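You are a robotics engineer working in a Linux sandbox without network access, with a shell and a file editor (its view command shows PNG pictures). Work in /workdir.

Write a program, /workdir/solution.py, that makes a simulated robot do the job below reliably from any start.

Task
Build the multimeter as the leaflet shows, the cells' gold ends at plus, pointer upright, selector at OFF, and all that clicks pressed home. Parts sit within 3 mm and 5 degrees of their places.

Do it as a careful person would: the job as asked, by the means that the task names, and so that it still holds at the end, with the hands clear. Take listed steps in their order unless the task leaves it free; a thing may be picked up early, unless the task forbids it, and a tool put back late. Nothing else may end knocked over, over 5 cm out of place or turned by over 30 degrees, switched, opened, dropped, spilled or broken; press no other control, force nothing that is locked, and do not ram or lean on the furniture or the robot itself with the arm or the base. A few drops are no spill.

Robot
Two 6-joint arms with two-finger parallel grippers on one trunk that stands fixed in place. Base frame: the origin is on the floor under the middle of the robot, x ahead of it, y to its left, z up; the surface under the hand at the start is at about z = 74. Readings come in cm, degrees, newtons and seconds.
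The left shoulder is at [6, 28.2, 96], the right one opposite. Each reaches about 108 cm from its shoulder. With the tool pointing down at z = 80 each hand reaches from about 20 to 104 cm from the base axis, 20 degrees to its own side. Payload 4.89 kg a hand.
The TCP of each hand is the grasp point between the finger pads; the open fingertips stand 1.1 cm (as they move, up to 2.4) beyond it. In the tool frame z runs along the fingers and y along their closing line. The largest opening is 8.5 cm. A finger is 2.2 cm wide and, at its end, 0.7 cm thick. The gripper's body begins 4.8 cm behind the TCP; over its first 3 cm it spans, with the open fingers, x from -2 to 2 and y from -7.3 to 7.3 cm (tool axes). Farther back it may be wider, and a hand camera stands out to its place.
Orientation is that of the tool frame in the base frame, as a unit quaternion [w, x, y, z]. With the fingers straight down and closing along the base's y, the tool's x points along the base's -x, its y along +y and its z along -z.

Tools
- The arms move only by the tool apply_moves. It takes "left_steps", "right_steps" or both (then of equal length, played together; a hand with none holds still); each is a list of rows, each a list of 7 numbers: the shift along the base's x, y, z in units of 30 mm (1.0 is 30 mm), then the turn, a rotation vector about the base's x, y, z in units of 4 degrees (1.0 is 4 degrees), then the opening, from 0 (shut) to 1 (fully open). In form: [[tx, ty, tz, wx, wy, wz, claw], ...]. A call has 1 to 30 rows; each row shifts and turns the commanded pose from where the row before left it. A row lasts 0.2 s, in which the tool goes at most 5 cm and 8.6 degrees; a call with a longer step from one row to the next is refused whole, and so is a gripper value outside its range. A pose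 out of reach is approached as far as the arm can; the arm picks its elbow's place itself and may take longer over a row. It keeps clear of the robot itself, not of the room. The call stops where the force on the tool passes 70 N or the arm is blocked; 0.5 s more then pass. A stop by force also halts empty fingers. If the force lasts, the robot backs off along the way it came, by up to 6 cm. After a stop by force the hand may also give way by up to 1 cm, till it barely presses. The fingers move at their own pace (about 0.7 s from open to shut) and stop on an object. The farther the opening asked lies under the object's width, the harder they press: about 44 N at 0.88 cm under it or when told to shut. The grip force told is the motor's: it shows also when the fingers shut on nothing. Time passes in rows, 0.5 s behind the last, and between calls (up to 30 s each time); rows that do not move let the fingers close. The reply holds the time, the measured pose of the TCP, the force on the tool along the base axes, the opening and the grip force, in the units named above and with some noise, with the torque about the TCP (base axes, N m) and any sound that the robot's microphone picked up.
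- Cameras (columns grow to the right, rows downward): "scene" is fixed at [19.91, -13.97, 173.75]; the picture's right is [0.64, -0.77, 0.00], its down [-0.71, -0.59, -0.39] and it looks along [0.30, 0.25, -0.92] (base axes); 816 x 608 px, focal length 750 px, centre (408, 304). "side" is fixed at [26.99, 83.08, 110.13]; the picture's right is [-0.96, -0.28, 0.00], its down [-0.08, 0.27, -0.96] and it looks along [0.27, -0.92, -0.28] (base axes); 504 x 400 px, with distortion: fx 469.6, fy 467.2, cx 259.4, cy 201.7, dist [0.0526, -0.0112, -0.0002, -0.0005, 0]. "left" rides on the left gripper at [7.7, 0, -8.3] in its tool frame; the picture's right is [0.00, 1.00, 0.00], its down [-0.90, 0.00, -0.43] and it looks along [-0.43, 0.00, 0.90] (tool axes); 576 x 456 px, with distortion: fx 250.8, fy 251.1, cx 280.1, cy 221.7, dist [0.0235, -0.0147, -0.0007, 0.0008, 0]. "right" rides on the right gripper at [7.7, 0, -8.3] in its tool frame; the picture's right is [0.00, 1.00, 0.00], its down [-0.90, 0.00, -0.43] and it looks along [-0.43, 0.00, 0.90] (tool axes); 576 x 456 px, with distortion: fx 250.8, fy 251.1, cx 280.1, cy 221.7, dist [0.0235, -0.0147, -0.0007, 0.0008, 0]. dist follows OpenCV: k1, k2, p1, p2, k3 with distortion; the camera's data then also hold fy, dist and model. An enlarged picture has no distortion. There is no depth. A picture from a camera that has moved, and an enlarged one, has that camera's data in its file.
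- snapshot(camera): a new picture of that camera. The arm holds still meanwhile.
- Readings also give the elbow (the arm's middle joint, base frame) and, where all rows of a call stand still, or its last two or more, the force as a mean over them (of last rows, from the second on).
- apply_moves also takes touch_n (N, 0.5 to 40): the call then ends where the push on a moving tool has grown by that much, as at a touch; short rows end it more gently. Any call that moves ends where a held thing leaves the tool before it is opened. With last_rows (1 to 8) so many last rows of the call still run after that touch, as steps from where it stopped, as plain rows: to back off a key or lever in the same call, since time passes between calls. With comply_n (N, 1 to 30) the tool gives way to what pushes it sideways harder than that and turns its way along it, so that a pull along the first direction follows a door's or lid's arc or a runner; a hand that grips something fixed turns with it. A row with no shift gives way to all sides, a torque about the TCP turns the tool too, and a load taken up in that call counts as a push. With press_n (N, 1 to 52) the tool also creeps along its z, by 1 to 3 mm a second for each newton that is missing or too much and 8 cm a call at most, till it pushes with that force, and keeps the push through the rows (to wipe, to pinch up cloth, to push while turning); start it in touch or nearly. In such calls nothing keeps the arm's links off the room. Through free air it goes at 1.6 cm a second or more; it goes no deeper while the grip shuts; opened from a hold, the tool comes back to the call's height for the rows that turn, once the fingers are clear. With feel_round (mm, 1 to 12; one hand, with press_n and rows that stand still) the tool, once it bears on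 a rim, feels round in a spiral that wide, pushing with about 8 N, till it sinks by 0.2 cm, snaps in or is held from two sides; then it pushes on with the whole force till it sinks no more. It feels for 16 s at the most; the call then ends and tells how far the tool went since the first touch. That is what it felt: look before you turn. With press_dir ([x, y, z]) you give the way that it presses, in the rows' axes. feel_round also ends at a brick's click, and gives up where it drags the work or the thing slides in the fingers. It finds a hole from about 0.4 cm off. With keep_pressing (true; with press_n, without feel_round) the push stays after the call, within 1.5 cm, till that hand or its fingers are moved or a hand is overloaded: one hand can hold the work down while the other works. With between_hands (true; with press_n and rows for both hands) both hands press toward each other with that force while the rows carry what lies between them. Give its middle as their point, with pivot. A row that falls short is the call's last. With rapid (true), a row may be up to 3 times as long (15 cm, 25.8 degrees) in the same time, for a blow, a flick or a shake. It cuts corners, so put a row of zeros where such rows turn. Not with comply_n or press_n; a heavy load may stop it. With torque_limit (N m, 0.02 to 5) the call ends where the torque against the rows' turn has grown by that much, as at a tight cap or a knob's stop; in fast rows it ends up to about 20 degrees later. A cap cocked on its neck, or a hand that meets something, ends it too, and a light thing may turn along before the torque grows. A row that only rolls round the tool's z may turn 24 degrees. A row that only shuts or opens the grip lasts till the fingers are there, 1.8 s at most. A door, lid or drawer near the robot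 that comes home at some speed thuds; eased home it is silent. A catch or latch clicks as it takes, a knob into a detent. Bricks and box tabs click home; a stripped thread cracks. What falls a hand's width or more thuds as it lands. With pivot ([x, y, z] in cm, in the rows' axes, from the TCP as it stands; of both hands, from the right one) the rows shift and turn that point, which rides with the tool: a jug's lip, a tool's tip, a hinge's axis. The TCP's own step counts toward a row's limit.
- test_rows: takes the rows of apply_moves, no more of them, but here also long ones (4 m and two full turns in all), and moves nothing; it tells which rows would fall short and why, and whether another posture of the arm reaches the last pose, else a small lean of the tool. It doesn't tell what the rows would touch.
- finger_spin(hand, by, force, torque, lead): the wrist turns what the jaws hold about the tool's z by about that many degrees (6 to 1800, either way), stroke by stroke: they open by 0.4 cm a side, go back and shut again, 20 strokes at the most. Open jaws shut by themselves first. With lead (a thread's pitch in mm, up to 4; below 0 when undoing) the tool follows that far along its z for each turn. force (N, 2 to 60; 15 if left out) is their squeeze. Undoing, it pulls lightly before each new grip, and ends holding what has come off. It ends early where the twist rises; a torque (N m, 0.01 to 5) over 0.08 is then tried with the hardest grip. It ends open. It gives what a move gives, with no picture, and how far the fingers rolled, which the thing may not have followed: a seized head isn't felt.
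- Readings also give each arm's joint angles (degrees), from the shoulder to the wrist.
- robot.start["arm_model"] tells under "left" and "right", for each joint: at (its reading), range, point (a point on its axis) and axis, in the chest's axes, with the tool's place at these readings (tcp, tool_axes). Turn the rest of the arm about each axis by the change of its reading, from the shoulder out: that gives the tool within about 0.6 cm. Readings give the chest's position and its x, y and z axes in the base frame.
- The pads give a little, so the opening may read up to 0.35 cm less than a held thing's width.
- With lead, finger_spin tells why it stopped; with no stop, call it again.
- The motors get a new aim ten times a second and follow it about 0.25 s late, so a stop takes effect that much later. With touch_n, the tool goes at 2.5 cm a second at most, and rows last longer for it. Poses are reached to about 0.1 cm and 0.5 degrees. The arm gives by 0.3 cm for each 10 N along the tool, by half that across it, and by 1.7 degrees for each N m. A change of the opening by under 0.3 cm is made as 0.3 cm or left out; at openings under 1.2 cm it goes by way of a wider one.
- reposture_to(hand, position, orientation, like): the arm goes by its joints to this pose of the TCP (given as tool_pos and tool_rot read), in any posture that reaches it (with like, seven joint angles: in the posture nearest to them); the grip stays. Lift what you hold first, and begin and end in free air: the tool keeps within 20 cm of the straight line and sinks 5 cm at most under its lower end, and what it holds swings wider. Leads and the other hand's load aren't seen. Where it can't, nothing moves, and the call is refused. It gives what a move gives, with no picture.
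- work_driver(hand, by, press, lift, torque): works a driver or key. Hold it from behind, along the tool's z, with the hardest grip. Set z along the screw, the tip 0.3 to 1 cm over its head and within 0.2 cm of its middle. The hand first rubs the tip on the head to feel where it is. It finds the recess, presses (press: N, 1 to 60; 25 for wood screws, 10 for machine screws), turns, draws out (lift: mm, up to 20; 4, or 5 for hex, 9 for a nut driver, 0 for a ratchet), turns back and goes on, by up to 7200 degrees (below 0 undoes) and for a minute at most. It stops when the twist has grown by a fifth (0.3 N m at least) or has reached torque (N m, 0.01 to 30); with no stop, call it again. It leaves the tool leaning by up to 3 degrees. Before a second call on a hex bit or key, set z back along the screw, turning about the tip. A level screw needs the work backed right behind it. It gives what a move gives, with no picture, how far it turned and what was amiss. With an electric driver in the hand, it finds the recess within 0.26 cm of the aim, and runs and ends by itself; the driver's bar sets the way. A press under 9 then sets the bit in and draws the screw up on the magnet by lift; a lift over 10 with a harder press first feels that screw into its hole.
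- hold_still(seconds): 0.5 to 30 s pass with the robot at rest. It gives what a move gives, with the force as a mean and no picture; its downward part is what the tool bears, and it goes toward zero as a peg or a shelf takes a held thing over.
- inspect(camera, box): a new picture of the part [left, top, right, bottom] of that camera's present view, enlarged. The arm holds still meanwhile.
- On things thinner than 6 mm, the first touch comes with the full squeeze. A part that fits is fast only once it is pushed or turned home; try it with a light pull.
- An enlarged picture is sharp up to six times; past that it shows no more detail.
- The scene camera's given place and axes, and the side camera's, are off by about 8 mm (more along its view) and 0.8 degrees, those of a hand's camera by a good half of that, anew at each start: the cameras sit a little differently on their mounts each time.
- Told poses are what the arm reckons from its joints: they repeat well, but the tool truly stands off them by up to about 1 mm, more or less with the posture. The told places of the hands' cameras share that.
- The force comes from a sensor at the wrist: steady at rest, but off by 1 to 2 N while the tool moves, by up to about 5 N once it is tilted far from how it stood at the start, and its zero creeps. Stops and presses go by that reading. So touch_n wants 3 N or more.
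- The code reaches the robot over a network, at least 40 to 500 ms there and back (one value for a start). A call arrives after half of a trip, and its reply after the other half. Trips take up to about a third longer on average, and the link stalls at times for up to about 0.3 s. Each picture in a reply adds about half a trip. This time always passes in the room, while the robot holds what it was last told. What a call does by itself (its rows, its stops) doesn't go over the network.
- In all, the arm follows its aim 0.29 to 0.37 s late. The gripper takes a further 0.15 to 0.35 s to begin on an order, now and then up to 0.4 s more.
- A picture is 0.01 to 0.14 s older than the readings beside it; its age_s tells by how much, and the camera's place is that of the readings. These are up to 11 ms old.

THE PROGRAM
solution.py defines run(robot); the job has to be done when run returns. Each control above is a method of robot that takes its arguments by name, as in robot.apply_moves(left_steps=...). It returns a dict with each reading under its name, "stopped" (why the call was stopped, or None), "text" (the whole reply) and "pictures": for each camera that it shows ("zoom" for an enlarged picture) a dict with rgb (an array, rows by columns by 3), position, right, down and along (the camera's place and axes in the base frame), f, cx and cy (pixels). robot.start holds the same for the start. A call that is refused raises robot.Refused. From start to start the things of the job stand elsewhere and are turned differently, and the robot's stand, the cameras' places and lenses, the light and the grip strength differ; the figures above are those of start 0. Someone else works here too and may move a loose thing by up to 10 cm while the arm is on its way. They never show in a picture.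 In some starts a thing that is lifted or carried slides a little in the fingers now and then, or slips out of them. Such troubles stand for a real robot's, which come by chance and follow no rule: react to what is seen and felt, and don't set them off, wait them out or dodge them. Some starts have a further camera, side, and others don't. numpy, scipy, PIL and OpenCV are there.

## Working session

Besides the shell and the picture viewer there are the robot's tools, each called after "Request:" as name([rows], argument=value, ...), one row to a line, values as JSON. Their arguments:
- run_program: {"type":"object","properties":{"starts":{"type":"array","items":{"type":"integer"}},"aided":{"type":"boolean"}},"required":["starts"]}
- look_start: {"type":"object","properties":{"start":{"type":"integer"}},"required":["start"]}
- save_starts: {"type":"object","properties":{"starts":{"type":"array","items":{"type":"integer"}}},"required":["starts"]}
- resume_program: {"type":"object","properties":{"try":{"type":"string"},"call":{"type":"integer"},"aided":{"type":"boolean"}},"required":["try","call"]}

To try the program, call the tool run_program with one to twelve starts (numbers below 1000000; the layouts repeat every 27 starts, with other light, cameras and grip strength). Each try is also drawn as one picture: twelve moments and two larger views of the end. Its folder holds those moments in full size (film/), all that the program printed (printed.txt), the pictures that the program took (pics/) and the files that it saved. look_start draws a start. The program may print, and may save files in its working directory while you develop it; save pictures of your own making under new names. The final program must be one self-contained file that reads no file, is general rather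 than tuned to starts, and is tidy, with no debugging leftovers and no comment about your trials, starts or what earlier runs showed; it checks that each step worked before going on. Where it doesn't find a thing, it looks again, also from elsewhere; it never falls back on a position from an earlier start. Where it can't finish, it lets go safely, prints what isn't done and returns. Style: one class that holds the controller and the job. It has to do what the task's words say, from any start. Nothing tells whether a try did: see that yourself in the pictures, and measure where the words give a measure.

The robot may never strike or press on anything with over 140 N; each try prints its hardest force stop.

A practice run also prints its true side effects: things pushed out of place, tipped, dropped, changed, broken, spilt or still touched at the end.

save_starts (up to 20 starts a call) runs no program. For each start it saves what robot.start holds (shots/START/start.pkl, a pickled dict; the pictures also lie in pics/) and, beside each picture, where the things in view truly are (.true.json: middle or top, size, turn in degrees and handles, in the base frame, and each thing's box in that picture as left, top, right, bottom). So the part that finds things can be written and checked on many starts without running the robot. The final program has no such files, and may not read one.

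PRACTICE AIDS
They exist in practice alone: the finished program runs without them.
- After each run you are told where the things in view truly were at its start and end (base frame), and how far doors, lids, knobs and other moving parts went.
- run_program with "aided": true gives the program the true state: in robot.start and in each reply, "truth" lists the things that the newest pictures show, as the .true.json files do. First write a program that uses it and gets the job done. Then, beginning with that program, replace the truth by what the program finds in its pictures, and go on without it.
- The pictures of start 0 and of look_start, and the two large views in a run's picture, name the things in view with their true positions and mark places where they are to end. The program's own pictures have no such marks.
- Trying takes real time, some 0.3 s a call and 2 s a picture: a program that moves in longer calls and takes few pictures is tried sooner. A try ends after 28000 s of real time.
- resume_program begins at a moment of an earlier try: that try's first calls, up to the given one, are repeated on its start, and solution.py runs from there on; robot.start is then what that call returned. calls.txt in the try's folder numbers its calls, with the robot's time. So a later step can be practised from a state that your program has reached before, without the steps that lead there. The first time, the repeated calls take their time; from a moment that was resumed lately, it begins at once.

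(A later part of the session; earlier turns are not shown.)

```bash
cd /workdir; sed -n 300,445p src/f_job.py
```

```text
                paths[side] = [frame((goal + self.tool(side))[:3, 3] / 2, DOWN)] * bool(turning) + [goal]
            self.follow(paths)
            views += [self.picture(side, (148, 0, 412, 208)) for side in SIDES]
        return views

    # ------------------------------------------------------------ getting to know the bench

    def remount(self, side, offset, views):
        """Corrects a camera's mount, also in the views that were taken with it."""
        self.hands[side].mount = self.hands[side].mount @ offset
        for view in views:
            if view.side == side:
                view.pose = view.pose @ offset

    def calibrate(self):
        """Finds how each camera sits, from the finger pads, and then the mat and the leaflet."""
        self.follow({side: [shifted(self.tool(side), (116 - self.tool(side)[2, 3]) * Z), frame((44, y, 118), DOWN)]
                     for side, y in zip(SIDES, (22, -22))})
        pad_views = {side: [] for side in SIDES}
        for opening, corners in ((0.3, (205, 225, 355, 343)), (1.0, (140, 215, 420, 390))):
            self.play({side: [[0] * 6 + [opening]] for side in SIDES})
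            for side in SIDES:
                view = self.picture(side, corners)
                view.marks = [body(shape(pad_solids(self.width(side)), 0.1), self.tool(side))]
                pad_views[side].append(view)
        for side in SIDES:
            self.remount(side, mount_from_pads(pad_views[side]), pad_views[side])
        views = [self.picture(side, (60, 0, 500, 340)) for side in SIDES]
        self.bench = find_mat(views)
        self.leaflet = find_border(views, self.bench, (14, 24), lambda logs: logs.min(-1))
        for view in views:
            self.hands[view.side].tint = mat_tint([view], self.bench)
        return pad_views['left'] + pad_views['right']

    def identify(self, views, groups):
        """Finds those parts of these groups whose places aren't known."""
        for kinds in groups:
            models = {kind: self.models[kind] for kind in kinds if kind not in [*self.parts, *self.seated]}
            for kind, fit in tell_apart(models, views, self.bench, self.solids()).items() if models else ():
                self.parts[kind] = fit.pose
                if kind == 'case' and not self.seated:
                    self.parts[kind] = max((fit.pose, fit.pose @ frame(axes=turn(Z, 180))), key=lambda pose: lettering(pose, views))

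    def feel_mat(self, side, clutter):
        """The height of the mat, felt with the fingertips at a bare spot."""
        spot = free_spot(self.bench, joined([self.solids(), clutter]), carry(self.bench, (20 * PAIR[side == 'right'], -5, 0)))
        self.hands[side].opening = 0.15
        self.travel(side, [frame(spot + 5 * Z, DOWN)])
        self.lower(side, frame(spot + (tip_reach(self.width(side)) - 0.8) * Z, DOWN), 1.6)
        height = self.tool(side)[2, 3] - tip_reach(self.width(side))
        self.park(side)
        return height

    def tune(self, views):
        """Refines the cameras' mounts together with the bench and the large parts."""
        bodies = [body(self.models[kind], pose, ((0.5, 0.5, 0.1), (0.3, 0.3, 3))) for kind, pose in self.parts.items()]
        bodies.append(body(SHAPES['bench'], self.bench, ((0.5, 0.5, 0.002), (0.01, 0.01, 1))))
        rigs = {side: rig([view for view in views if view.side == side], (0.3, 0.6)) for side in SIDES}
        adjust(bodies, list(rigs.values()), (0.4, 0.3) + FINE)
        self.bench = upright(bodies[-1].pose, self.bench[2, 3])
        self.parts = {kind: thing.pose for kind, thing in zip(self.parts, bodies)}
        for side in SIDES:
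            self.remount(side, rigs[side].offset, views)

    def get_ready(self):
        pad_views = self.calibrate()
        views = self.survey()
        bench = body(SHAPES['bench'], self.bench, ((1, 1, 0.05), (0.05, 0.05, 2)))
        adjust([bench], [rig(views)], (0.8, 0.5, 0.3, 0.2))
        self.bench = bench.pose
        self.brink = find_border(views, self.bench, (-26, -20), lambda logs: logs[..., 1] - logs[..., 0])
        self.identify(views, LOOKALIKES[:4])
        clutter = unexplained(views, self.bench, self.solids())
        self.park('right')
        heights = [self.feel_mat(side, clutter) for side in SIDES]
        self.bench = upright(self.bench, np.mean(heights) if np.ptp(heights) < 0.2 else min(heights))
        if 'case' in self.parts:
            self.parts['case'] = upright(self.parts['case'], self.bench[2, 3])
        self.tune(views + pad_views)
        self.identify(views, LOOKALIKES)

    # ------------------------------------------------------------ finding a part

    def take_stock(self, height, yaw):
        """Surveys the bench anew, and seeks all that is no longer where it was."""
        for side in SIDES:
            self.hands[side].opening = 1.0
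            self.park(side)
        views = self.survey(height, yaw)
        for kind, pose in list(self.parts.items()):
            fit = rate(self.models[kind], pose, views, self.solids(kind))
            if fit.merit < 0.55:
                del self.parts[kind]
            elif np.linalg.norm(middle_of(fit) - self.middle(kind)) > 0.2:
                self.parts[kind] = fit.pose
        self.identify(views, LOOKALIKES)

    def look_closely(self, kind, slack):
        """Seeks a part within so far of its supposed place. Gives the pictures if it is there."""
        model, point = self.models[kind], self.middle(kind)
        views, known = self.look_twice(kind, model.radius + 3 + slack), self.solids(kind)
        fits = [rate(model, self.parts[kind], views, known), recognise(model, RESTS[kind], point, views, known, slack)]
        fit = right_way_round(settle(max(filter(None, fits), key=lambda fit: fit.merit), views, known), views, known)
        if fit.merit < 0.45:
            return None
        self.parts[kind] = fit.pose
        self.refit_neighbours(kind, views)
        return views

    def refit_neighbours(self, kind, views):
        point, reach = self.middle(kind), self.models[kind].radius + 2.5
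        for name, pose in self.parts.items():
            if name not in (kind, 'case') and len(nearby(placed(self.models[name].solids, pose), point, reach).half):
                fit = body(self.models[name], pose, ((0.2, 0.2, 0.05), (0.1, 0.1, 2)))
                adjust([fit], [rig(views)], (0.2,) + FINE, nearby(self.solids(name), point, reach + 6))
                if fit.match > 0.5 and fit.count > 60:
                    self.parts[name] = fit.pose

    def locate(self, kind):
        """Makes sure of a part's pose with close pictures, searching ever more widely for it."""
        for stock, slack in ((None, 0.5), (None, 4), ((33, 75), 0.5), ((40, 105), 0.5)):
            if stock:
                self.parts.pop(kind, None)
                self.take_stock(*stock)
            views = kind in self.parts and 'case' in self.parts and self.look_closely(kind, slack)
            if views:
                return views
        raise RuntimeError('the part was not found')

    # ------------------------------------------------------------ taking a part and putting it down

    def worker(self, side, solids):
        """What a plan for this hand has to mind, the other arm in its parking place included."""
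        hand, partner = self.hands[side], posture_for(self.hands[other(side)].chain, self.parking_places(other(side))[0])
        return Record(chain=hand.chain, tried=hand.tried,
                      solids=joined([solids, whole_arm(partner or self.arm(other(side)), FULL_WIDTH)]))

    def plan(self, kind):
        """A transfer that brings the part to its seat or, failing that, to where it lies more handily."""
        model, pose, goal = SHAPES[kind], self.parts[kind], self.seat_of(kind)
        solids = self.solids(kind)
        workers = {side: self.worker(side, chosen(solids, ~solids.flat)) for side in SIDES}
        up, pinned = goal[2, :3], kind.endswith('jack')
        tilt = min(angle_between(same[2, :3], up) for same in pose @ symmetries(kind))

        def seats(_):
```

```bash
cd /workdir; cat src/d_find.py
```

```text
# ---------------------------------------------------------------- finding things by colour and shape

# Per tone: log brightness, log red/green and log blue/green relative to the mat, then their spreads.
COLOURS = np.array([
    [-0.22, 0.00, 0.00, 0.33, 0.028, 0.036], [-0.45, -0.21, 0.01, 0.38, 0.036, 0.040],
    [-0.40, 0.13, -0.13, 0.42, 0.045, 0.060], [-0.90, 1.00, 0.05, 0.55, 0.260, 0.130],
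    [-0.48, -0.62, 0.78, 0.50, 0.200, 0.200], [-0.05, 0.15, -0.90, 0.55, 0.100, 0.330],
    [-0.50, 0.60, -0.45, 0.45, 0.170, 0.150], [-0.27, -0.75, -0.22, 0.45, 0.200, 0.110],
    [0.38, -0.06, 0.14, 0.24, 0.040, 0.055], [0.00, -0.07, 0.14, 0.45, 0.040, 0.055],
    [-0.30, -0.07, 0.15, 0.36, 0.035, 0.050], [-0.40, -0.10, 0.11, 0.33, 0.035, 0.045],
    [-0.75, -0.11, 0.08, 0.34, 0.035, 0.055], [-1.15, -0.06, 0.13, 0.38, 0.050, 0.090]], 'f4')
LEANING = [turn(Y, a) @ Z for a in (32, 90, 148)]
FACES = [Z, -Z, X, Y, -Y]
# Per kind: the directions in the part that may point up, and after how many degrees of yaw it looks the same.
RESTS = dict(
    case=[(Z, 360)], board=[(Z, 360)], scale=[(Z, 360)], panel=[(Z, 360)], cover=[(Z, 180)], window=[(Z, 180)],
    battery=[(Z, 180), (Y, 180), (X, 180)],
    first_cell=[(turn(Y, a) @ Z, 360) for a in (68, 90, 112)] + [(Z, 1), (-Z, 1)],
    fuse=[(X, 180), (turn(Y, 70) @ Z, 360)],
    movement=[(up, 360) for up in FACES],
    selector=[(Z, 360), (-Z, 180)] + [(turn(axis, a) @ Z, 360) for axis in (X, Y) for a in (-32, 32)] + [(X, 360)],
    rotor=[(Z, 1), (turn(Y, 35) @ Z, 360), (X, 180)],
    trimmer=[(Z, 90)] + [(turn(Y, a) @ Z, 360) for a in (30, 62, 90, 115)],
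    pointer=[(Z, 360), (-Z, 360)] + [(turn(axis, a) @ Z, 360) for axis in (X, Y) for a in (-28, 28)]
    + [(turn(Z, a * s) @ Y, 360) for a in (40, 85) for s in PAIR],
    wheel=[(Z, 1), (-Z, 1)] + [(up, 360) for up in LEANING], buzzer=[(Z, 1), (-Z, 1)] + [(up, 360) for up in LEANING],
    red_jack=[(-Z, 1)] + [(turn(Y, a) @ Z, 360) for a in (60, 90, 120)])
RESTS.update(black_jack=RESTS['red_jack'], second_cell=RESTS['first_cell'])
# Parts are told apart within these groups, the large ones first.
LOOKALIKES = (('case',), ('board',), ('scale',), ('panel', 'cover', 'window'), ('battery',), ('first_cell',),
              ('second_cell',), ('selector', 'movement', 'rotor'), ('trimmer',), ('wheel',),
              ('red_jack', 'pointer'), ('black_jack', 'buzzer'), ('fuse',))


def colour_features(colours):
    logs = np.log(colours + 4.0)
    return np.stack([logs[..., 1], logs[..., 0] - logs[..., 1], logs[..., 2] - logs[..., 1]], -1)


def mat_colour(view, tint):
    """The features of the lit mat in this view, given the mat's tint in this camera."""
    features = colour_features(view.image[::4, ::4].reshape(-1, 3))
    for tone, gain in ((MAT, 0), (TABLE, 0.25)):
        alike = np.linalg.norm(features[:, 1:] - tint - COLOURS[tone, 1:3], axis=1) < 0.05
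        if alike.mean() > 0.03:
            return np.r_[np.percentile(features[alike, 0], 70) + gain, tint]
    return np.r_[np.percentile(features[:, 0], 90), tint]


def evidence(view, spots):
    """For each spot how well its colour suits each tone (-1 to 1), and how unlike the bench it is (0 to 1).
    Light and shade turn one grey into another, so these don't compete among themselves."""
    features = colour_features(sample(view.image, spots)) - view.white.astype('f4')
    noise = 1 + 0.5 * np.clip(-features[..., :1] - 0.5, 0, 1.5) * np.array([0, 1, 1], 'f4')
    distance = np.linalg.norm((features[..., None, :] - COLOURS[:, :3]) / COLOURS[:, 3:] / noise[..., None, :], axis=-1)
    ground, vivid, grey = (part.min(-1, keepdims=True) for part in np.split(distance, (RED, WHITE), -1))
    rival = np.where(np.arange(len(COLOURS)) < WHITE, np.minimum(vivid, grey), vivid) + 1.2
    suits = (np.minimum(np.minimum(ground, 3.8), rival) - distance) / 1.2
    return np.clip(suits, -1, 1), np.clip((ground[..., 0] - 2) / 1.5, 0, 1)


def level_grid(pose, xs, ys, z):
    return carry(pose, np.stack([*np.meshgrid(xs, ys), np.full((len(ys), len(xs)), z)], -1))


def first_hits(solids, eye, rays):
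    """The distance and the tone of what each ray meets first; tone -1 where it meets nothing."""
    flat = rays.reshape(-1, 3)
    aim, sight = unit(unit(flat).mean(0)), solids.centre - eye
    size = np.degrees(np.arcsin(np.minimum(np.linalg.norm(solids.half, axis=1) / np.linalg.norm(sight, axis=1), 1)))
    solids = chosen(solids, angle_between(sight, aim) - size < angle_between(flat, aim).max())
    if not len(solids.half):
        return np.full(rays.shape[:-1], np.inf), np.full(rays.shape[:-1], -1)
    found = depths(solids, eye, flat)
    distance = found.min(0)
    return distance.reshape(rays.shape[:-1]), np.where(distance < np.inf, solids.tone[found.argmin(0)], -1).reshape(rays.shape[:-1])


def find_mat(views):
    """The bench's pose, from the mat: a redder rectangle on the green table."""
    xs, ys = np.arange(10, 100, 0.5), np.arange(-60, 60, 0.5)
    ground = level_grid(np.eye(4), xs, ys, 74.9)
    total, count = np.zeros(ground.shape[:2] + (3,)), np.zeros(ground.shape[:2] + (1,))
    for view in views:
        spots = pixels(view, ground)
        shown = within(view, spots) & (first_hits(view.hand, view.pose[:3, 3], ground - view.pose[:3, 3])[1] < 0)
        features = colour_features(sample(view.image, spots))
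        total += (features - np.median(features[shown], 0)) * shown[..., None]
        count += shown[..., None]
    redness = np.clip(total / np.maximum(count, 1), -0.15, 0.15)[..., 1].astype('f4')
    local = np.stack(np.meshgrid(*[np.arange(-40, 40.1, 0.5)] * 2), -1)
    best = None
    for yaw in np.arange(-114, -65, 1.5):
        x, y = np.moveaxis(local @ turn(Z, yaw)[:2, :2], -1, 0)
        border = np.maximum(np.abs(x) - 33, np.abs(y + 3) - 16.5)
        merit = cv2.filter2D(redness, -1, (-np.sign(border) * (np.abs(border) < 2.2)).astype('f4'), borderType=cv2.BORDER_CONSTANT)
        if best is None or merit.max() > best[0]:
            best = merit.max(), frame(ground.reshape(-1, 3)[merit.argmax()], turn(Z, yaw))
    return best[1]


def find_border(views, bench, ys, feature):
    """The pose of a straight line on the table, along the mat, behind which a feature of the colours is higher."""
    xs, best = np.arange(-25, 31, 0.5), None
    for yaw, y in itertools.product(np.arange(-8, 8.1, 1), np.arange(*ys, 0.25)):
        line = bench @ frame((0, y, -0.9), turn(Z, yaw))
        points, merit = level_grid(line, xs, (-1.0, -0.3, 0.3), 0), 0
        for view in views:
            spots = pixels(view, points)
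            level = feature(np.log(sample(view.image, spots) + 10))
            merit += np.clip(level[2] - level[:2].max(0), 0, 0.5)[within(view, spots).all(0)].sum()
        if best is None or merit > best[0]:
            best = merit, line
    return best[1]


def mat_tint(views, bench):
    points = level_grid(bench, np.arange(-31, 31, 0.5), np.arange(-18, 12, 0.5), 0).reshape(-1, 1, 3)
    found = np.concatenate([colour_features(sample(v.image, pixels(v, points)))[within(v, pixels(v, points))] for v in views])
    tints = found[found[:, 0] > np.percentile(found[:, 0], 40), 1:]
    tint = np.median(tints, 0)
    for _ in range(3):
        tint = tints[np.linalg.norm(tints - tint, axis=1) < 0.06].mean(0)
    return tint


def colour_maps(view, points, known):
    """Evidence on a grid of points. Where known solids show, only vivid colours that aren't theirs
    count for another thing."""
    eye, spots = view.pose[:3, 3], pixels(view, points)
    suits, strange = evidence(view, spots)
    distance, tone = first_hits(joined([known, view.hand]), eye, points - eye)
    theirs = cv2.dilate((tone[..., None] == np.arange(RED, len(COLOURS))).astype('u1'), np.ones((3, 3), 'u1')) > 0
    taken, explained = theirs.any(-1), np.where(theirs, suits[..., RED:], -1).max(-1, keepdims=True)
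    moot = taken[..., None] & (suits > -0.4) & ((suits < explained + 0.5) | (np.arange(len(COLOURS)) > WHITE))
    return Record(suits=np.where(moot, -0.4, suits), moot=moot, strange=strange * ~taken, taken=taken,
                  shown=within(view, spots), distance=distance, rays=points - eye, eye=eye)


def seen_from_above(views, bench, known, height, step):
    """The views merged on a level grid: how well each point suits each tone, and whether something
    unknown lies there. Thin slivers are left out."""
    points = level_grid(bench, np.arange(-43, 43, step), np.arange(-26, 20, step), height)
    total, weight = np.zeros(points.shape[:2] + (len(COLOURS) + 1,), 'f4'), np.zeros(points.shape[:2], 'f4')
    for view in views:
        rows, columns = np.nonzero(within(view, pixels(view, points)))
        if len(rows):
            part = np.s_[rows.min():rows.max() + 1, columns.min():columns.max() + 1]
            maps = colour_maps(view, points[part], known)
            vivid = maps.taken * np.maximum(maps.suits[..., RED:].max(-1), 0)
            share = maps.shown * unit(maps.rays)[..., 2] ** 12 * view.focal
            total[part] += share[..., None] * np.dstack([np.maximum(maps.suits, 0), np.maximum(maps.strange, vivid)])
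            weight[part] += share
    total /= np.maximum(weight, 1e-6)[..., None]
    strange = cv2.morphologyEx(np.ascontiguousarray(total[..., -1]), cv2.MORPH_OPEN, np.ones((2, 2), 'u1'))
    return Record(points=points, suits=total[..., :-1] * (strange > 0.1)[..., None], strange=strange)


def unexplained(views, bench, known):
    """Posts that stand for whatever the views show besides the known solids."""
    above = seen_from_above(views, bench, known, 0.6, 0.4)
    spots = above.points[::2, ::2][above.strange[::2, ::2] > 0.5]
    return stack([rod(BLACK, 1.0, (z - 1.5, z + 1.5), (x, y)) for x, y, z in [(0, 0, 0), *spots]])


def likely_places(models, views, bench, known):
    """The points on and around the mat where most of these parts' colours gather."""
    first = next(iter(models))
    step, shy = (0.2, 0.6) if models[first].radius < 4 else (0.5, 0.4)
    height = dict(board=1.6, scale=1.5, panel=3.4, cover=3.4, window=3.4).get(first, 0.6)
    above, places = seen_from_above(views, bench, known, height, step), []
    for kind, model in models.items():
        suits = 0.6 * above.suits[..., model.bulk.tone] + 0.4 * above.suits[..., np.unique(model.solids.tone)].max(-1)
        inner = 0.8 * np.sqrt(np.prod(np.sort(np.ptp(model.skin, axis=0))[1:]) / np.pi) * (0.6 if kind == 'pointer' else 1)
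        reach = int((model.radius + 1) / step) + 1
        radius = step * np.hypot(*np.mgrid[-reach:reach + 1, -reach:reach + 1])
        core, ring = (radius < inner).astype('f4'), (np.abs(radius - model.radius - 0.6) < 0.4).astype('f4')
        merit = cv2.filter2D(suits, -1, core / core.sum()) - shy * cv2.filter2D(above.strange, -1, ring / ring.sum())
        for _ in range(len(models) + 2):
            row, column = np.unravel_index(merit.argmax(), merit.shape)
            if merit[row, column] > 0.06 and all(np.linalg.norm(above.points[row, column] - p) > 0.6 * model.radius for p in places):
                places.append(above.points[row, column])
            cv2.circle(merit, (int(column), int(row)), int(max(model.radius, 1.5) / step), -1, -1)
    return places


def facing_grid(view, point, half, step):
    """A square grid through the point that faces the camera."""
    line = np.arange(-int(half / step), int(half / step) + 1) * step
    axes = swing(view.pose[:3, 2], unit(point - view.pose[:3, 3])) @ view.pose[:3, :3]
    return level_grid(frame(point, axes), line, line, 0)


def grid_step(model):
    return np.clip(model.radius / 22, 0.07, 0.3)


def surround(tones, step):
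    cover = (tones >= 0).astype('u1')
    near, far = (cv2.dilate(cover, cv2.getStructuringElement(cv2.MORPH_ELLIPSE, (2 * n + 1,) * 2))
                 for n in (1, 2 + int(0.25 / step)))
    return far > near


def colour_match(model, pose, views, known):
    """How well the pictures' colours bear out this pose: 1 at best, below 0 if they speak against it."""
    total = weight = 0
    step, middle = grid_step(model), carry(pose, model.middle)
    for view in views:
        if within(view, pixels(view, middle), -0.5 * view.focal * model.radius / np.linalg.norm(middle - view.pose[:3, 3])):
            maps = colour_maps(view, facing_grid(view, middle, model.radius + 0.5, step), known)
            distance, tones = first_hits(placed(model.solids, pose), maps.eye, maps.rays)
            inside = (tones >= 0) & maps.shown & (distance < maps.distance + 0.02)
            ring = surround(tones, step) & maps.shown
            if inside.sum() > 0.3 * (tones >= 0).sum() and ring.any():
                suits = np.take_along_axis(maps.suits + 0.6 * maps.moot, np.maximum(tones, 0)[..., None], 2)[..., 0]
                share = inside.sum() * view.focal / np.linalg.norm(middle - maps.eye)
                rarity = np.bincount(tones[inside])[tones[inside]] ** -0.4
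                total += share * (np.average(suits[inside], weights=rarity) - 1.5 * maps.strange[ring].mean())
                weight += share
    return total / weight if weight else -1.0


def resting(model, pose, known):
    """The pose lowered or raised till the model lies on the known solids. Walls beside it don't count."""
    skin, middle = carry(pose, model.skin[::1 + len(model.skin) // 1500]), carry(pose, model.middle)
    eye = middle + 900 * Z
    rays = skin + 0.2 * unit((middle - skin) * (1, 1, 0)) - eye
    floors = eye[2] + depths(nearby(known, middle, model.radius + 6), eye, rays) * rays[:, 2]
    lifts = (floors - skin[:, 2])[floors < middle[2] + 0.9]
    return shifted(pose, np.clip(lifts.max(initial=-9), -6, 3) * Z)


def lying_flat(model, pose, known):
    """The pose with the part's nearest face or flank turned down onto what is under it."""
    nearest = pose[:3, np.argmax(np.abs(pose[2, :3]))]
    rolls = model.bulk.round and abs(pose[2, 2]) < 0.7
    spin = swing(pose[:3, 2], unit(pose[:3, 2] * (1, 1, 0))) if rolls else swing(nearest * np.sign(nearest[2]), Z)
    return resting(model, turned(pose, spin, carry(pose, model.middle)), known)


def guesses(model, rests, point, view, known, slack):
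    """Poses near the point that resemble this view: the best three, and then the best of each way to rest."""
    step = grid_step(model)
    margin = int(slack / step) + 1
    points = facing_grid(view, point, model.radius + 0.5 + margin * step, step)
    maps = colour_maps(view, points, known)
    suits, strange = np.where(maps.shown[..., None], maps.suits, 0), maps.strange * maps.shown
    rays, found = maps.rays[margin:-margin, margin:-margin], []
    for number, (up, period) in enumerate(rests):
        for yaw in np.arange(0, period, 6 if model.radius > 4 else 12 if model.radius > 1.6 and up[2] > 0.99 else 18):
            axes = turn(Z, yaw) @ swing(up, Z)
            pose = frame(point - axes @ model.middle, axes)
            tones = first_hits(placed(model.solids, pose), maps.eye, rays)[1]
            merit = -0.7 * cv2.matchTemplate(strange, surround(tones, step).astype('f4'), cv2.TM_CCORR)
            for tone in np.unique(tones[tones >= 0]):
                merit += cv2.matchTemplate(suits[..., tone], (tones == tone).astype('f4'), cv2.TM_CCORR)
            row, column = np.unravel_index(merit.argmax(), merit.shape)
            middle = points[row + len(rays) // 2, column + len(rays) // 2]
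            found.append((-merit.max(), number, shifted(pose, middle - point)))
    poses, tried = [], set()
    for _, number, pose in sorted(found, key=lambda guess: guess[0]):
        if (len(poses) < 3 or number not in tried) and all(turn_between(pose, other) > 25 for other in poses):
            poses.append(pose)
            tried.add(number)
    return poses


def on_ground(model, pose, eye, known):
    """The pose moved along the line of sight till the model lies on the known solids."""
    sight = carry(pose, model.middle) - eye
    for _ in range(2):
        pose = shifted(pose, sight / sight[2] * (resting(model, pose, known)[2, 3] - pose[2, 3]))
    return pose


def rate(model, pose, views, known, flat=False):
    """Fits a pose to the views and rates it by colours and edges. Sinking into fixed things counts against it."""
    large = model.radius > 4
    give = ((0.5, 0.5, 0.02), (0.1, 0.1, 20)) if flat else ((0.5, 0.5, 0.15), (3, 3, 10)) if large else ((0.35, 0.35, 0.2), 20)
    fit = body(model, pose, give)
    rigs = [rig([view], (0.03, 0.03)) for view in views]
    adjust([fit], rigs, (0.5,) * large + (0.3, 0.2) + FINE[:-1], nearby(known, middle_of(fit), model.radius + 6))
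    sunk = -gaps(chosen(known, known.half.min(1) > 2), carry(fit.pose, model.skin[::7])).min()
    fit.merit = (colour_match(model, fit.pose, views, known) + fit.match - max(sunk - 0.2, 0)) / 2
    fit.flat, fit.views = flat, views
    return fit


def ranked(fits):
    return sorted(fits, key=lambda fit: -fit.merit)


def improve(fit, known):
    """Tries a poor fit tipped and at other depths, for as long as that makes it better."""
    while 0 < fit.merit < 0.85:
        middle = middle_of(fit)
        poses = [shifted(fit.pose, depth * unit(middle - fit.views[0].pose[:3, 3])) for depth in (-1, -0.5, 0.5, 1)]
        poses += [turned(fit.pose, turn(axis, 9 * s), middle) for axis in fit.pose[:3, :2].T for s in PAIR]
        other = ranked(rate(fit.model, pose, fit.views, known) for pose in poses)[0]
        if other.merit < fit.merit + 0.02:
            break
        fit = other
    return fit


def settle(fit, known):
    """The fit made again with the part lying flat, unless it plainly leans."""
    flat = rate(fit.model, lying_flat(fit.model, fit.pose, known), fit.views, known, True)
    return flat if flat.merit > fit.merit - 0.1 else fit


def right_way_round(fit, known):
    """Tries the part turned over and turned round, and keeps the way that shows most of its edges."""
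    fits, about = [fit], carry(fit.pose, fit.model.bulk.centre)
    for axis in fit.pose[:3, :3].T[2 * (fit.model.radius > 4):]:
        pose = turned(fit.pose, turn(axis, 180), about)
        fits.append(rate(fit.model, resting(fit.model, pose, known) if fit.flat else pose, fit.views, known, fit.flat))
    best = max(other.merit for other in fits)
    return max(fits, key=lambda other: (other.merit > best - 0.1, other.support))


def recognise(model, rests, point, views, known, slack=0.5, tries=3):
    """Fits of a part near the point, made with the views that show the place best."""
    views = [v for v in views if within(v, pixels(v, point), -60 * (model.radius > 4))]
    if not views:
        return []

    def worth(view):
        maps = colour_maps(view, facing_grid(view, point, model.radius, model.radius / 4), known)
        clear = maps.shown & (maps.distance > 1 - 1.2 / np.linalg.norm(point - maps.eye))
        return clear.mean() ** 3 * unit(point - maps.eye)[2] ** 2 * np.sqrt(view.focal / np.linalg.norm(point - maps.eye))

    views = sorted(views, key=worth, reverse=True)[:4]
    poses = guesses(model, rests, point, views[0], known, slack + 0.45 * model.radius)[:tries]
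    return [rate(model, on_ground(model, pose, views[0].pose[:3, 3], known), views, known) for pose in poses]


def examine(model, rests, pose, views, known, slack):
    """A thorough fit of a part that is supposed to lie within so far of this pose."""
    fits = ranked([rate(model, pose, views, known)] + recognise(model, rests, carry(pose, model.middle), views, known, slack, 12))
    if fits[0].merit < 0.85:
        fits = ranked(improve(fit, known) for fit in fits[:4])
    return right_way_round(settle(fits[0], known), known)


def lettering(case, views):
    """How much white lettering the views show where a case with this pose has its batteries."""
    points, marks = level_grid(case, np.arange(-3.6, 3.6, 0.08), np.arange(-7.6, -3.9, 0.08), 0.4), 0
    for view in views:
        spots = pixels(view, points)
        light = np.log(sample(view.image, spots).min(-1) + 10)[within(view, spots)]
        marks += np.sum(light > np.median(light) + 0.5) if len(light) > 1500 else 0
    return marks


def middle_of(thing):
    return carry(thing.pose, thing.model.middle)


def overlap(one, other):
    return gaps(placed(one.model.solids, one.pose), carry(other.pose, other.model.skin)).min() < -0.3 or (
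        np.linalg.norm(middle_of(one) - middle_of(other)) < 0.5 * min(one.model.radius, other.model.radius))


def tell_apart(models, views, bench, known):
    """Finds parts that resemble each other, giving each the place that suits them all best."""
    places, options = likely_places(models, views, bench, known), []
    for kind, model in models.items():
        fits = []
        for point in places:
            if len(models) > 1 or not any(fit.merit > 0.75 for fit in fits):
                fits += ranked(recognise(model, RESTS[kind], point, views, known))[:1]
        options.append([(kind, fit) for fit in fits if fit.merit > 0.33] + [None])
    choices = (dict(filter(None, choice)) for choice in itertools.product(*options))
    choice = next(choice for choice in sorted(choices, key=lambda choice: -sum(fit.merit for fit in choice.values()))
                  if not any(overlap(a, b) for a, b in itertools.combinations(choice.values(), 2)))
    return {kind: right_way_round(settle(fit, known), known) for kind, fit in choice.items()}
```

```bash
cd /workdir; cat src/e_plan.py; cat dev.py
```

```text
# ---------------------------------------------------------------- the arms

def arm_chain(start, side):
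    model = start['arm_model'][side]
    chest = frame(start['chest position'], np.array(start['chest axes']).T)
    real = np.linalg.norm(model['axis'], axis=1) > 0.5
    return Record(real=real, at=np.array(model['at'])[real], limits=np.array(model['range'])[real],
                  points=carry(chest, model['point'])[real], axes=unit(np.array(model['axis'])[real] @ chest[:3, :3].T),
                  tool=tool_pose(start, side))


def tool_pose(readings, side):
    return frame(readings[side + '_tool_pos'], Rotation.from_quat(np.roll(readings[side + '_tool_rot'], -1)).as_matrix())


def posture(chain, angles):
    pose, points, axes = np.eye(4), [], []
    spins = Rotation.from_rotvec(np.radians(angles - chain.at)[:, None] * chain.axes).as_matrix()
    for point, axis, spin in zip(chain.points, chain.axes, spins):
        points.append(carry(pose, point))
        axes.append(pose[:3, :3] @ axis)
        pose = pose @ frame(point - spin @ point, spin)
    return Record(angles=angles, points=np.array(points), axes=np.array(axes), tool=pose @ chain.tool)


def posture_for(chain, tool, seed=None):
    """The posture that brings the hand to this pose, well inside the joints' ranges, or None."""
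    angles = np.array(chain.at if seed is None else seed)
    for _ in range(14):
        arm = posture(chain, angles)
        pointing = arm.tool[:3, 2]
        error = np.r_[tool[:3, 3] - arm.tool[:3, 3], 20 * np.cross(pointing, tool[:3, 2])]
        if np.linalg.norm(error) < 0.2:
            roll = rotation_vector(tool[:3, :3] @ arm.tool[:3, :3].T) @ arm.axes[5]
            angles[5] = (angles[5] + roll + 180) % 360 - 180
            inside = (angles > chain.limits[:, 0] + 8) & (angles < chain.limits[:, 1] - 8)
            return posture(chain, angles) if inside.all() and angles[2] > 20 and 12 < angles[4] < 168 else None
        tipping = arm.axes[:5] - np.outer(arm.axes[:5] @ pointing, pointing)
        rates = np.hstack([np.cross(arm.axes[:5], arm.tool[:3, 3] - arm.points[:5]), 20 * tipping])
        step = np.degrees(np.linalg.solve(rates @ rates.T + np.eye(5), rates @ error))
        angles[:5] += step / max(1, np.abs(step).max() / 25)
    return None


def bones(arm):
    """The corners of an arm's middle line. The upper arm stands out sideways from the forearm."""
    base, shoulder, elbow = arm.points[:3]
    return np.array([base, shoulder, elbow + shoulder - base, *arm.points[2:5], carry(arm.tool, -24 * Z)])


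def limbs(arm):
    """Rods that cover an arm from its shoulder to its wrist."""
    corners = bones(arm)
    return joined([placed(stack([rod(BLACK, thick, (-5, np.linalg.norm(b - a) + 5))]), frame(a, swing(Z, unit(b - a))))
                   for a, b, thick in zip(corners, corners[1:], (15, 14, 14, 11, 11, 11))])


def whole_arm(arm, width):
    return joined([placed(stack(gripper_solids(width) + [camera_solid()]), arm.tool), limbs(arm)])


@functools.lru_cache(None)
def probes(width, spare):
    """Points on the gripper as it closes by so much a side on this width, and the extra room each needs."""
    tip, outer = tip_reach(width), width / 2 + spare + 0.655
    points = [skin_of(box(0, 2.2, (s * width / 2, s * outer), span), step)
              for s in PAIR for span, step in (((tip - 1.5, tip), 0.28), ((tip - 3.75, tip - 2), 0.6))]
    points += [skin_of(solid, max(0.6, 0.15 * (tip - solid.centre[2])))
               for solid in gripper_solids(width + 2 * spare)[4:] + [camera_solid()]]
    points = np.concatenate(points)
    return Record(points=points, room=np.clip(0.1 * (tip - 2 - points[:, 2]), 0, 1))


def clearance(arm, width, spare, solids, margin=0.0):
    """The least gap that an arm with its gripper leaves to the solids and to itself, less a margin round the gripper."""
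    hand = probes(round(width, 2), spare)
    corners = np.vstack([bones(arm), carry(arm.tool, CAMERA)])
    spine = np.linspace(corners[:-1], corners[1:], 6, axis=1)
    itself = np.linalg.norm(spine[:2].reshape(-1, 1, 3) - spine[4:].reshape(-1, 3), axis=2).min() - 12
    close = nearby(solids, carry(arm.tool, -8 * Z), 19)
    free = gaps(close, carry(arm.tool, hand.points)).min(0, initial=9) - np.maximum(hand.room, margin)
    return min(free.min(), itself, gaps(solids, spine[2:-1].reshape(-1, 3)).min() - 6.5)


# ---------------------------------------------------------------- choosing how to take a part

def grip(x, y, z, closing=Y, spin=0):
    """A block within a part that can be pinched. Its patch lies midway between the pads."""
    block, axes = box(0, x, y, z), swing(Y, closing)
    half, axes = np.abs(block.half @ axes), turn(Z, spin) @ axes
    patch = np.stack(np.meshgrid(*[spaced(h, max(0.08, h / 12)) for h in half * (1, 0, 1)]), -1).reshape(-1, 3)
    return Record(axes=axes, width=2 * half[1], patch=patch @ axes.T + block.centre)


def cylinder_grips(diameter, span):
    return [grip(0, diameter, span), grip(0.8 * diameter, 0.8 * diameter, span, Z)]


def block_grips(x, y, z, closings):
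    return [grip(x, y, z, closing) for closing in closings]


GRIPS = dict(
    first_cell=[grip(0, 1.45, (-2.4, 2.3)), grip(0.5, 0.5, 5.0, Z)], movement=block_grips(3.6, 1.98, (0, 1.6), (X, Y)),
    battery=block_grips(4.8, 1.7, (0, 2.6), (X, Y)), board=[grip(10.4, 4.2, (0, 0.3))],
    trimmer=[grip(1.4, 1.4, (0, 1.3)), grip(0.4, 0.4, (0, 2.98), Z)] + [grip(0, 0.6, (1.3, 2.9), Y, spin) for spin in (0, 25, 65)],
    buzzer=cylinder_grips(1.4, (0, 1.4)),
    fuse=[grip(0, 0.58, 3.1), grip(0.5, 0.5, 3.16, Z)], rotor=cylinder_grips(2.46, (0, 1.2)),
    scale=[grip(10.4, 4.4, (0, 0.25))], panel=[grip(11.7, 5.2, (0, 3.2))], window=[grip(11.7, 5.2, (0, 4.38))],
    pointer=[grip(0, 1.3, (0, 0.9), Y, spin) for spin in range(0, 180, 15)] + [grip(1, 1, (0, 0.9), Z)],
    cover=[grip(4.7, 1.2, (3.2, 4.3)), grip(11.7, 5.2, (0, 3.2))], wheel=cylinder_grips(1.7, (0, 1.4)),
    red_jack=[grip(0, 1.4, (0.7, 1.9)), grip(0.6, 0.6, (0, 1.9), Z)],
    selector=[grip(0.9, 3.15, (1.1, 2.12), X)] + [grip(0, 3.4, (0, 1.1), Y, spin) for spin in range(0, 180, 30)])
GRIPS.update(second_cell=GRIPS['first_cell'], black_jack=GRIPS['red_jack'])
# How many turns about its z leave a part as it was.
FOLDS = dict(first_cell=24, second_cell=24, fuse=24, buzzer=24, rotor=24, wheel=24, red_jack=24, black_jack=24,
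             trimmer=4, battery=2, window=2, cover=2)
REVERSIBLE = ('battery', 'fuse', 'rotor')
SPARE = 0.2


def symmetries(kind):
    count = FOLDS.get(kind, 1)
    spins = [frame(axes=turn(Z, 360 / count * k)) for k in range(count)]
    upended = turned(np.eye(4), turn(X, 180), SHAPES[kind].middle[2] * Z)
    return np.array(spins + [spin @ upended for spin in spins if kind in REVERSIBLE])


def lean_cost(axes):
    """What it costs to lean the tool and to tip its closing line."""
    lean = np.degrees(np.arccos(np.clip(-axes[..., 2, 2], -1, 1)))
    skew = np.degrees(np.arcsin(np.minimum(np.abs(axes[..., 2, 1]), 1)))
    return np.where((lean < 77) & (skew < 40), 0.4 * (lean / 70) ** 2 + 0.002 * lean + 0.5 * (skew / 30) ** 2, np.inf)


def room_cost(gap):
    return np.where(gap > 0.04, 1.2 * np.clip(1 - gap / 0.24, 0, 1) ** 2, np.inf)


def tip_gaps(solids, poses, width, spare, swell=0.0):
    """The gap between the solids and the fingers' ends, for many poses of the tool."""
    tip, across = tip_reach(width) + swell, np.array([0, 0.5, 1]) * (spare + 0.655) + width / 2
    points = np.array([(x * (1.1 + swell), s * y, tip - z) for s in PAIR for y in across
                       for z, xs in ((0, np.linspace(-1, 1, 7)), (0.7, PAIR), (1.5, PAIR)) for x in xs])
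    found = [np.zeros(0)]
    for first in range(0, len(poses), 128):
        some = poses[first:first + 128]
        spots = (points @ some[:, :3, :3].transpose(0, 2, 1) + some[:, None, :3, 3]).reshape(-1, 3)
        middle = spots.mean(0)
        close = nearby(solids, middle, np.linalg.norm(spots - middle, axis=1).max() + 0.4)
        found.append(gaps(close, spots).min(0, initial=1).reshape(len(some), -1).min(1))
    return np.concatenate(found)


def pinches(model, grasp, axes):
    """Poses of the tool, in the part's frame and with these axes, that pinch the part firmly, with their costs."""
    centre = grasp.patch.mean(0)
    local = (grasp.patch - centre) @ axes
    wide, deep = local[:, 0].max(), local[:, 2].max()
    depth = np.array([0.15, 0.25, 0.35, 0.45, 0.55, 0.7, 0.85, 1.0, 1.2, 1.5, 1.9])
    x, z = (v.reshape(-1, 1) for v in np.meshgrid(np.linspace(-1, 1, 15) * (wide + 0.7), depth[depth < 2 * deep + 0.75] - deep))
    inside = np.minimum(z - local[:, 2], 1.1 - np.abs(local[:, 0] - x))
    share = np.clip(inside / 0.1, 1e-6, 1)
    share /= share.sum(1, keepdims=True)
    touch = share @ local
    spread = np.sqrt(12 * np.maximum(share @ np.sum(local ** 2, 1) - np.sum(touch ** 2, 1), 0))
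    firm = np.clip(inside.max(1) / 0.45, 0, 1) * np.minimum(0.15 + spread, 1)
    cost = (1.6 * (1 - firm) ** 2 + 0.06 * np.linalg.norm(touch @ axes.T + centre - model.middle, axis=1)
            + 0.12 * np.abs(x[:, 0] - touch[:, 0]))
    holds = np.array([frame(centre + axes @ (u, 0, v - tip_reach(grasp.width)), axes) for u, v in zip(x[:, 0], z[:, 0])])
    pads = stack(gripper_solids(grasp.width + 0.1)[:4])
    pads.half = pads.half + (0.06, 0, 0.06)
    keep = [k for k in np.flatnonzero(firm > 0.2) if gaps(pads, carry(inverse(holds[k]), model.skin)).min() > 0]
    return holds[keep], cost[keep]


def plan_transfer(kind, pose, goals_for, solids, workers):
    """The cheapest way for one hand to take the part from its pose to one of the goals, or None.
    For each grip, goals_for gives the part's possible poses, their costs and a weight for leaning there."""
    model, starts, options = SHAPES[kind], pose @ symmetries(kind), []
    for grasp in GRIPS[kind]:
        goals, costs, weight = goals_for(grasp)
        for slant in range(0, 360, 10):
            axes = grasp.axes @ turn(Y, slant)
            leans = lean_cost(starts[:, :3, :3] @ axes), costs + weight * lean_cost(goals[:, :3, :3] @ axes)
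            options.append((sum(lean.min() for lean in leans), grasp, axes, (starts, goals), leans))
    best = Record(cost=8.0)
    for bound, grasp, axes, ends, leans in sorted(options, key=lambda option: option[0]):
        if bound > best.cost - 0.15:
            break
        holds, own = pinches(model, grasp, axes)
        tables = []
        for poses, lean in zip(ends, leans):
            table = np.full((len(holds), len(poses)), np.inf)
            floor = own + sum(t.min(1) for t in tables) + (0 if tables else leans[1].min())
            rows, columns = np.nonzero(floor[:, None] + lean < best.cost)
            table[rows, columns] = lean[columns] + room_cost(tip_gaps(solids, poses[columns] @ holds[rows], grasp.width, SPARE))
            tables.append(table)
        totals = own + sum(table.min(1) for table in tables)
        for k, side, flip in itertools.product(np.argsort(totals)[:3], workers, (0, 180)):
            if totals[k] < best.cost - 0.05:
                hold = holds[k] @ frame(axes=turn(Z, flip))
                take, put = (best_stance(workers[side], poses, hold, lean, table[k], grasp.width)
                             for poses, lean, table in zip(ends, leans, tables))
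                if own[k] + take.cost + put.cost < best.cost:
                    best = Record(cost=own[k] + take.cost + put.cost, side=side, hold=hold, width=grasp.width, take=take, put=put)
    return best if best.cost < 8 else None


def best_stance(worker, poses, hold, leans, bounds, width):
    """Of the part's equivalent poses, the one where the whole arm holds it most at ease.
    Stances like those already tried on this part cost extra."""
    best, chain = Record(cost=np.inf), worker.chain
    order = np.argsort(bounds + 0.02 * (poses @ hold)[:, 0, 0] + 0.02)
    for k in order[:12]:
        if bounds[k] >= best.cost - 0.03:
            continue
        arm = posture_for(chain, poses[k] @ hold)
        if arm and posture_for(chain, shifted(arm.tool, 6 * Z), arm.angles):
            gap = clearance(arm, width, SPARE, worker.solids)
            across = max(0, -arm.tool[1, 3] * np.sign(chain.points[0, 1]))
            repeats = sum(np.sum(tool[:3, :3] * arm.tool[:3, :3]) > 2.8 for tool in worker.tried)
            cost = leans[k] + room_cost(gap) + 0.15 * (arm.angles[5] / 170) ** 2 + 0.0008 * across ** 2 + 0.2 * repeats
            if cost < best.cost:
                best = Record(cost=cost, part=poses[k], arm=arm, gap=gap)
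    return best


def free_spot(bench, solids, near):
    """A roomy place on the mat, not far from the given point."""
    points = level_grid(bench, np.arange(-28, 29), np.arange(-15, 8), 0).reshape(-1, 3)
    standing = chosen(solids, ~solids.flat & (solids.tone > TABLE))
    room = np.min([gaps(standing, points + height * Z).min(0) for height in (0.2, 2.5)], 0)
    return points[np.argmax(np.minimum(room, 5.5) - 0.03 * np.linalg.norm(points - near, axis=1))]


def rests_at(model, spot, axes):
    """The poses, one for each heading, in which a part turned this way just clears the mat at the spot."""
    place = -axes @ model.middle * (1, 1, 0) + (0.04 - (model.skin @ axes.T)[:, 2].min()) * Z
    return [frame(spot, turn(Z, yaw)) @ frame(place, axes) for yaw in range(0, 360, 30)]

# ================================================================ development only
import pickle, time, traceback, re
np.set_printoptions(precision=2, suppress=True, linewidth=200)
NAMES={'meter case':'case','block battery':'battery','switch rotor':'rotor','scale plate':'scale','round cell':'cell','battery cover':'cover','range board':'board','meter fuse':'fuse','buzzer':'buzzer','zero trimmer':'trimmer','range panel':'panel','range selector':'selector','zero wheel':'wheel','red jack':'red_jack','black jack':'black_jack'}
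class Spy:
    def __init__(s, r): s.r=r; s.start=r.start; s.Refused=r.Refused; s.n=0; s.truth={}; s.log=open('log.txt','w'); s.last=None
    def note(s,*a): print('#%d'%s.n,*a,file=s.log,flush=True)
    def __getattr__(s, name):
        def call(**k):
            z=getattr(s.r,name)(**k); s.n+=1; s.last=z
            if z.get('truth'): s.truth=z['truth']
            if name=='test_rows':
                if 'short' in z['text']: s.note('    test',re.sub(r'row [\d, ]+ \(','(',z['text'])[:150])
            elif name!='inspect':
                o={a:b for a,b in k.items() if 'steps' not in a and a!='press_dir'}; hs=[h for h in SIDES if h+'_steps' in k] or SIDES
                extra=[re.sub('; the commanded pose.*','',l).replace('the force on the tool changed by as much as was asked','TOUCH') for l in z['text'].split('\n') if l and not re.match(r'(t:|left_|right_|chest|left joints|right joints)',l) and 'joints allow' not in l]
                if o or extra or z['stopped'] or name!='apply_moves' or not np.any(np.array(k[hs[0]+'_steps'])[:,:6]):
                    s.note('   ',o or '',*['%s %s F%s w%s/%s'%(h[0],z[h+'_tool_pos'],z[h+'_contact_force'],z[h+'_width'],z[h+'_finger_force']) for h in hs],extra or '')
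            return z
        return call
def overlay(v,items):
    im=np.clip(v.image[...,::-1],0,255); im=(255*(im/255)**.75).astype('u1').copy()
    for k,(m,T) in enumerate(items):
        S=joined([v.hand]+[placed(chosen(a.solids,~a.solids.flat),b) for j,(a,b) in enumerate(items) if j!=k])
        s=outline(m,T,v,S)
        if len(s.points)<3: continue
        o,d,px=edge_offsets(v,s,.04)
        for i,p in enumerate(pixels(v,s.points)): cv2.circle(im,(int(p[0]*8),int(p[1]*8)),6,(0,0,255) if abs(o[i])>.025+.6*px or d[i]<.1 else (0,255,0),-1,cv2.LINE_AA,3)
    return im
def rel(a,b):
    C=DEV.parts.get('case',np.eye(4))[:3,:3]; return '%s %s'%((b-a)[:3,3]@C, (rotation_vector(b[:3,:3]@a[:3,:3].T)@C).round(1))
def packed(views): return [{k:x for k,x in vars(v).items() if k not in('image','marks')} for v in views]
def keep(tag,views,items,**more):
    tag='%04d_%s_%s'%(DEV.robot.n,DEV.now,tag)
    if items is not None: cv2.imwrite(tag+'.jpg',np.hstack([cv2.resize(overlay(v,items),(576,454)) for v in views]),[1,80])
    pickle.dump(dict(views=packed(views),parts=dict(DEV.parts),seated=dict(DEV.seated),bench=DEV.bench,leaflet=DEV.leaflet,kind=DEV.now,truth=DEV.robot.truth,tools={h:DEV.tool(h) for h in SIDES},widths={h:DEV.width(h) for h in SIDES},**more),open(tag+'.pkl','wb'))
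_adjust,_together,_way=adjust,fit_together,right_way_round
def adjust(bodies,rigs,windows,screens=None):
    before=[b.pose for b in bodies]; _adjust(bodies,rigs,windows,screens)
    if traceback.extract_stack()[-2].name=='pick':
        DEV.robot.note('  fit pick',*['[%s m%.2f n%d]'%(rel(p,b.pose),b.match,b.count) for p,b in zip(before,bodies)])
        if len(rigs)==1: keep('pick',rigs[0].views,[(b.model,b.pose) for b in bodies],before=before)
def fit_together(base,thing,views):
    out=_together(base,thing,views)
    DEV.robot.note('  fit sight',*['[%s m%.2f n%d]'%(rel(p.pose,b.pose),b.match,b.count) for p,b in zip((base,thing),out)],'off seat',rel(nearest_equivalent(DEV.now,out[0].pose@SEATS[DEV.now].pose,out[1].pose),out[1].pose))
    keep('sight',views,[(b.model,b.pose) for b in out],before=[(b.pose,b.stiffness) for b in(base,thing)],after=[b.pose for b in out]); return out
def right_way_round(fit,views,known):
    DEV.fitted=_way(fit,views,known); return DEV.fitted
class Dev(MeterBuilder):
    now=''
    def dump(s):
        pickle.dump(dict(parts=s.parts,seated=s.seated,bench=s.bench,leaflet=s.leaflet,hands=s.hands,n=s.robot.n,clicked=s.clicked,presses=s.presses),open('state_%04d.pkl'%s.robot.n,'wb'))
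    def picture(s,side,corners):
        v=super().picture(side,corners); v.jpg=cv2.imencode('.jpg',s.robot.last['pictures']['zoom']['rgb'][...,::-1],[1,96,cv2.IMWRITE_JPEG_SAMPLING_FACTOR,cv2.IMWRITE_JPEG_SAMPLING_FACTOR_444])[1]; return v
    def get_ready(s):
        if RESUME: return
        super().get_ready(); s.robot.note('ready; bench',s.bench[:3,3],'missing',[k for k in SEATS if k not in s.parts]); s.against_truth()
    def identify(s,views,groups):
        super().identify(views,groups)
        if len(groups)>4: keep('survey',views,None)
    def take_stock(s,*a):
        old=dict(s.parts); super().take_stock(*a)
        s.robot.note('  STOCK',[k for k in ['case',*SEATS] if k not in s.seated and k not in s.parts],'moved',{k:(p-old[k])[:3,3] for k,p in s.parts.items() if k in old and np.linalg.norm((p-old[k])[:3,3])>.6})
    def against_truth(s,only=None):
        for t in s.robot.truth.get('things',[]) if isinstance(s.robot.truth,dict) else s.robot.truth:
            k=NAMES.get(t['name']); ks=[n for n in s.parts if n==k or k=='cell' and 'cell' in n]
            if not ks or 'case' not in s.parts: continue
            k=min(ks,key=lambda n:np.linalg.norm(s.middle(n)-t['centre'])); e=carry(s.parts[k],SHAPES[k].middle)-t['centre']
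            if k==only and np.abs(e).max()<3 or only is None and np.abs(e).max()>.25: s.robot.note('  truth',k,'err',e,'tilt %.0f vs %.0f'%(angle_between(s.parts[k][:3,2],Z),t['tilt']),'in case',carry(inverse(s.parts['case']),t['centre']))
    def fit(s,kind):
        if kind in s.seated: return
        if LAST in s.seated: raise KeyboardInterrupt
        s.now=kind; s.dump(); s.robot.note('=====',kind,'t',s.readings['t'],'cpu %.0f'%time.process_time())
        try: super().fit(kind)
        except (RuntimeError,s.robot.Refused) as e:
            s.robot.note('  TROUBLE',kind,e,[f.name for f in traceback.extract_tb(e.__traceback__)][2:5]); raise
    def take_over(s,kind):
        if kind not in s.seated: super().take_over(kind)
    def clear_hands(s):
        try: super().clear_hands()
        except (RuntimeError,s.robot.Refused) as e:
            s.robot.note('  TROUBLE clearing',e,[f.name for f in traceback.extract_tb(e.__traceback__)][2:5]); raise
    def push(s,side,force,**o):
        h=lambda:s.misfit(s.now,s.held_pose(side)).height if s.hands[side].load else s.tool(side)[2,3]-tip_reach(SEATS[s.now].straddle)-carry(s.parts['case'],SEATS[s.now].top)[2]
        a=h(); super().push(side,force,**o); s.robot.note('  push',s.now,'held' if s.hands[side].load else 'tips',force,'%.2f -> %.2f'%(a,h()),'CLICK' if s.clicked else '')
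    def check(s,side,kind):
        v=super().check(side,kind); s.against_truth(kind); return v
    def look_twice(s,kind,half):
        s.views=super().look_twice(kind,half); return s.views
    def look_closely(s,kind,slack):
        old=s.parts[kind]; v=super().look_closely(kind,slack); f=s.fitted
        s.robot.note('  close',kind,'moved',middle_of(f)-carry(old,f.model.middle),'tilt %.0f'%angle_between(f.pose[:3,2],Z),'merit %.2f match %.2f'%(f.merit,f.match),'' if f.flat else 'LEANS','' if v else 'NOT THERE')
        keep('close',s.views,[(f.model,f.pose)],old=old,slack=slack)
        if v: s.against_truth(kind)
        return v
    def plan(s,kind):
        p=super().plan(kind); lean=lambda a:angle_between(a.arm.tool[:3,2],-Z)
        s.robot.note('  plan %s%.1f %s lean %.0f/%.0f gap %.2f/%.2f w%.2f'%('S' if p.final else 'R',p.cost,p.side,lean(p.take),lean(p.put),p.take.gap,p.put.gap,p.width),'tip',carry(p.hold,tip_reach(p.width)*Z)); return p
def run(robot):
    global DEV
    if RESUME:
        DEV=Dev.__new__(Dev); DEV.robot=Spy(robot); DEV.readings=robot.start; vars(DEV).update(pickle.loads(RESUME)); DEV.robot.n=DEV.n; DEV.models=dict(SHAPES)
        DEV.models['case']=merged([(SHAPES['case'],np.eye(4))]+[(SHAPES[k],p) for k,p in DEV.seated.items()])
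    else: DEV=Dev(Spy(robot))
    try: DEV.build(); DEV.robot.note('END seated',len(DEV.seated),'t',DEV.readings['t'])
    except KeyboardInterrupt: pass
    except Exception: DEV.robot.note(traceback.format_exc()); print(traceback.format_exc()[-600:])
```

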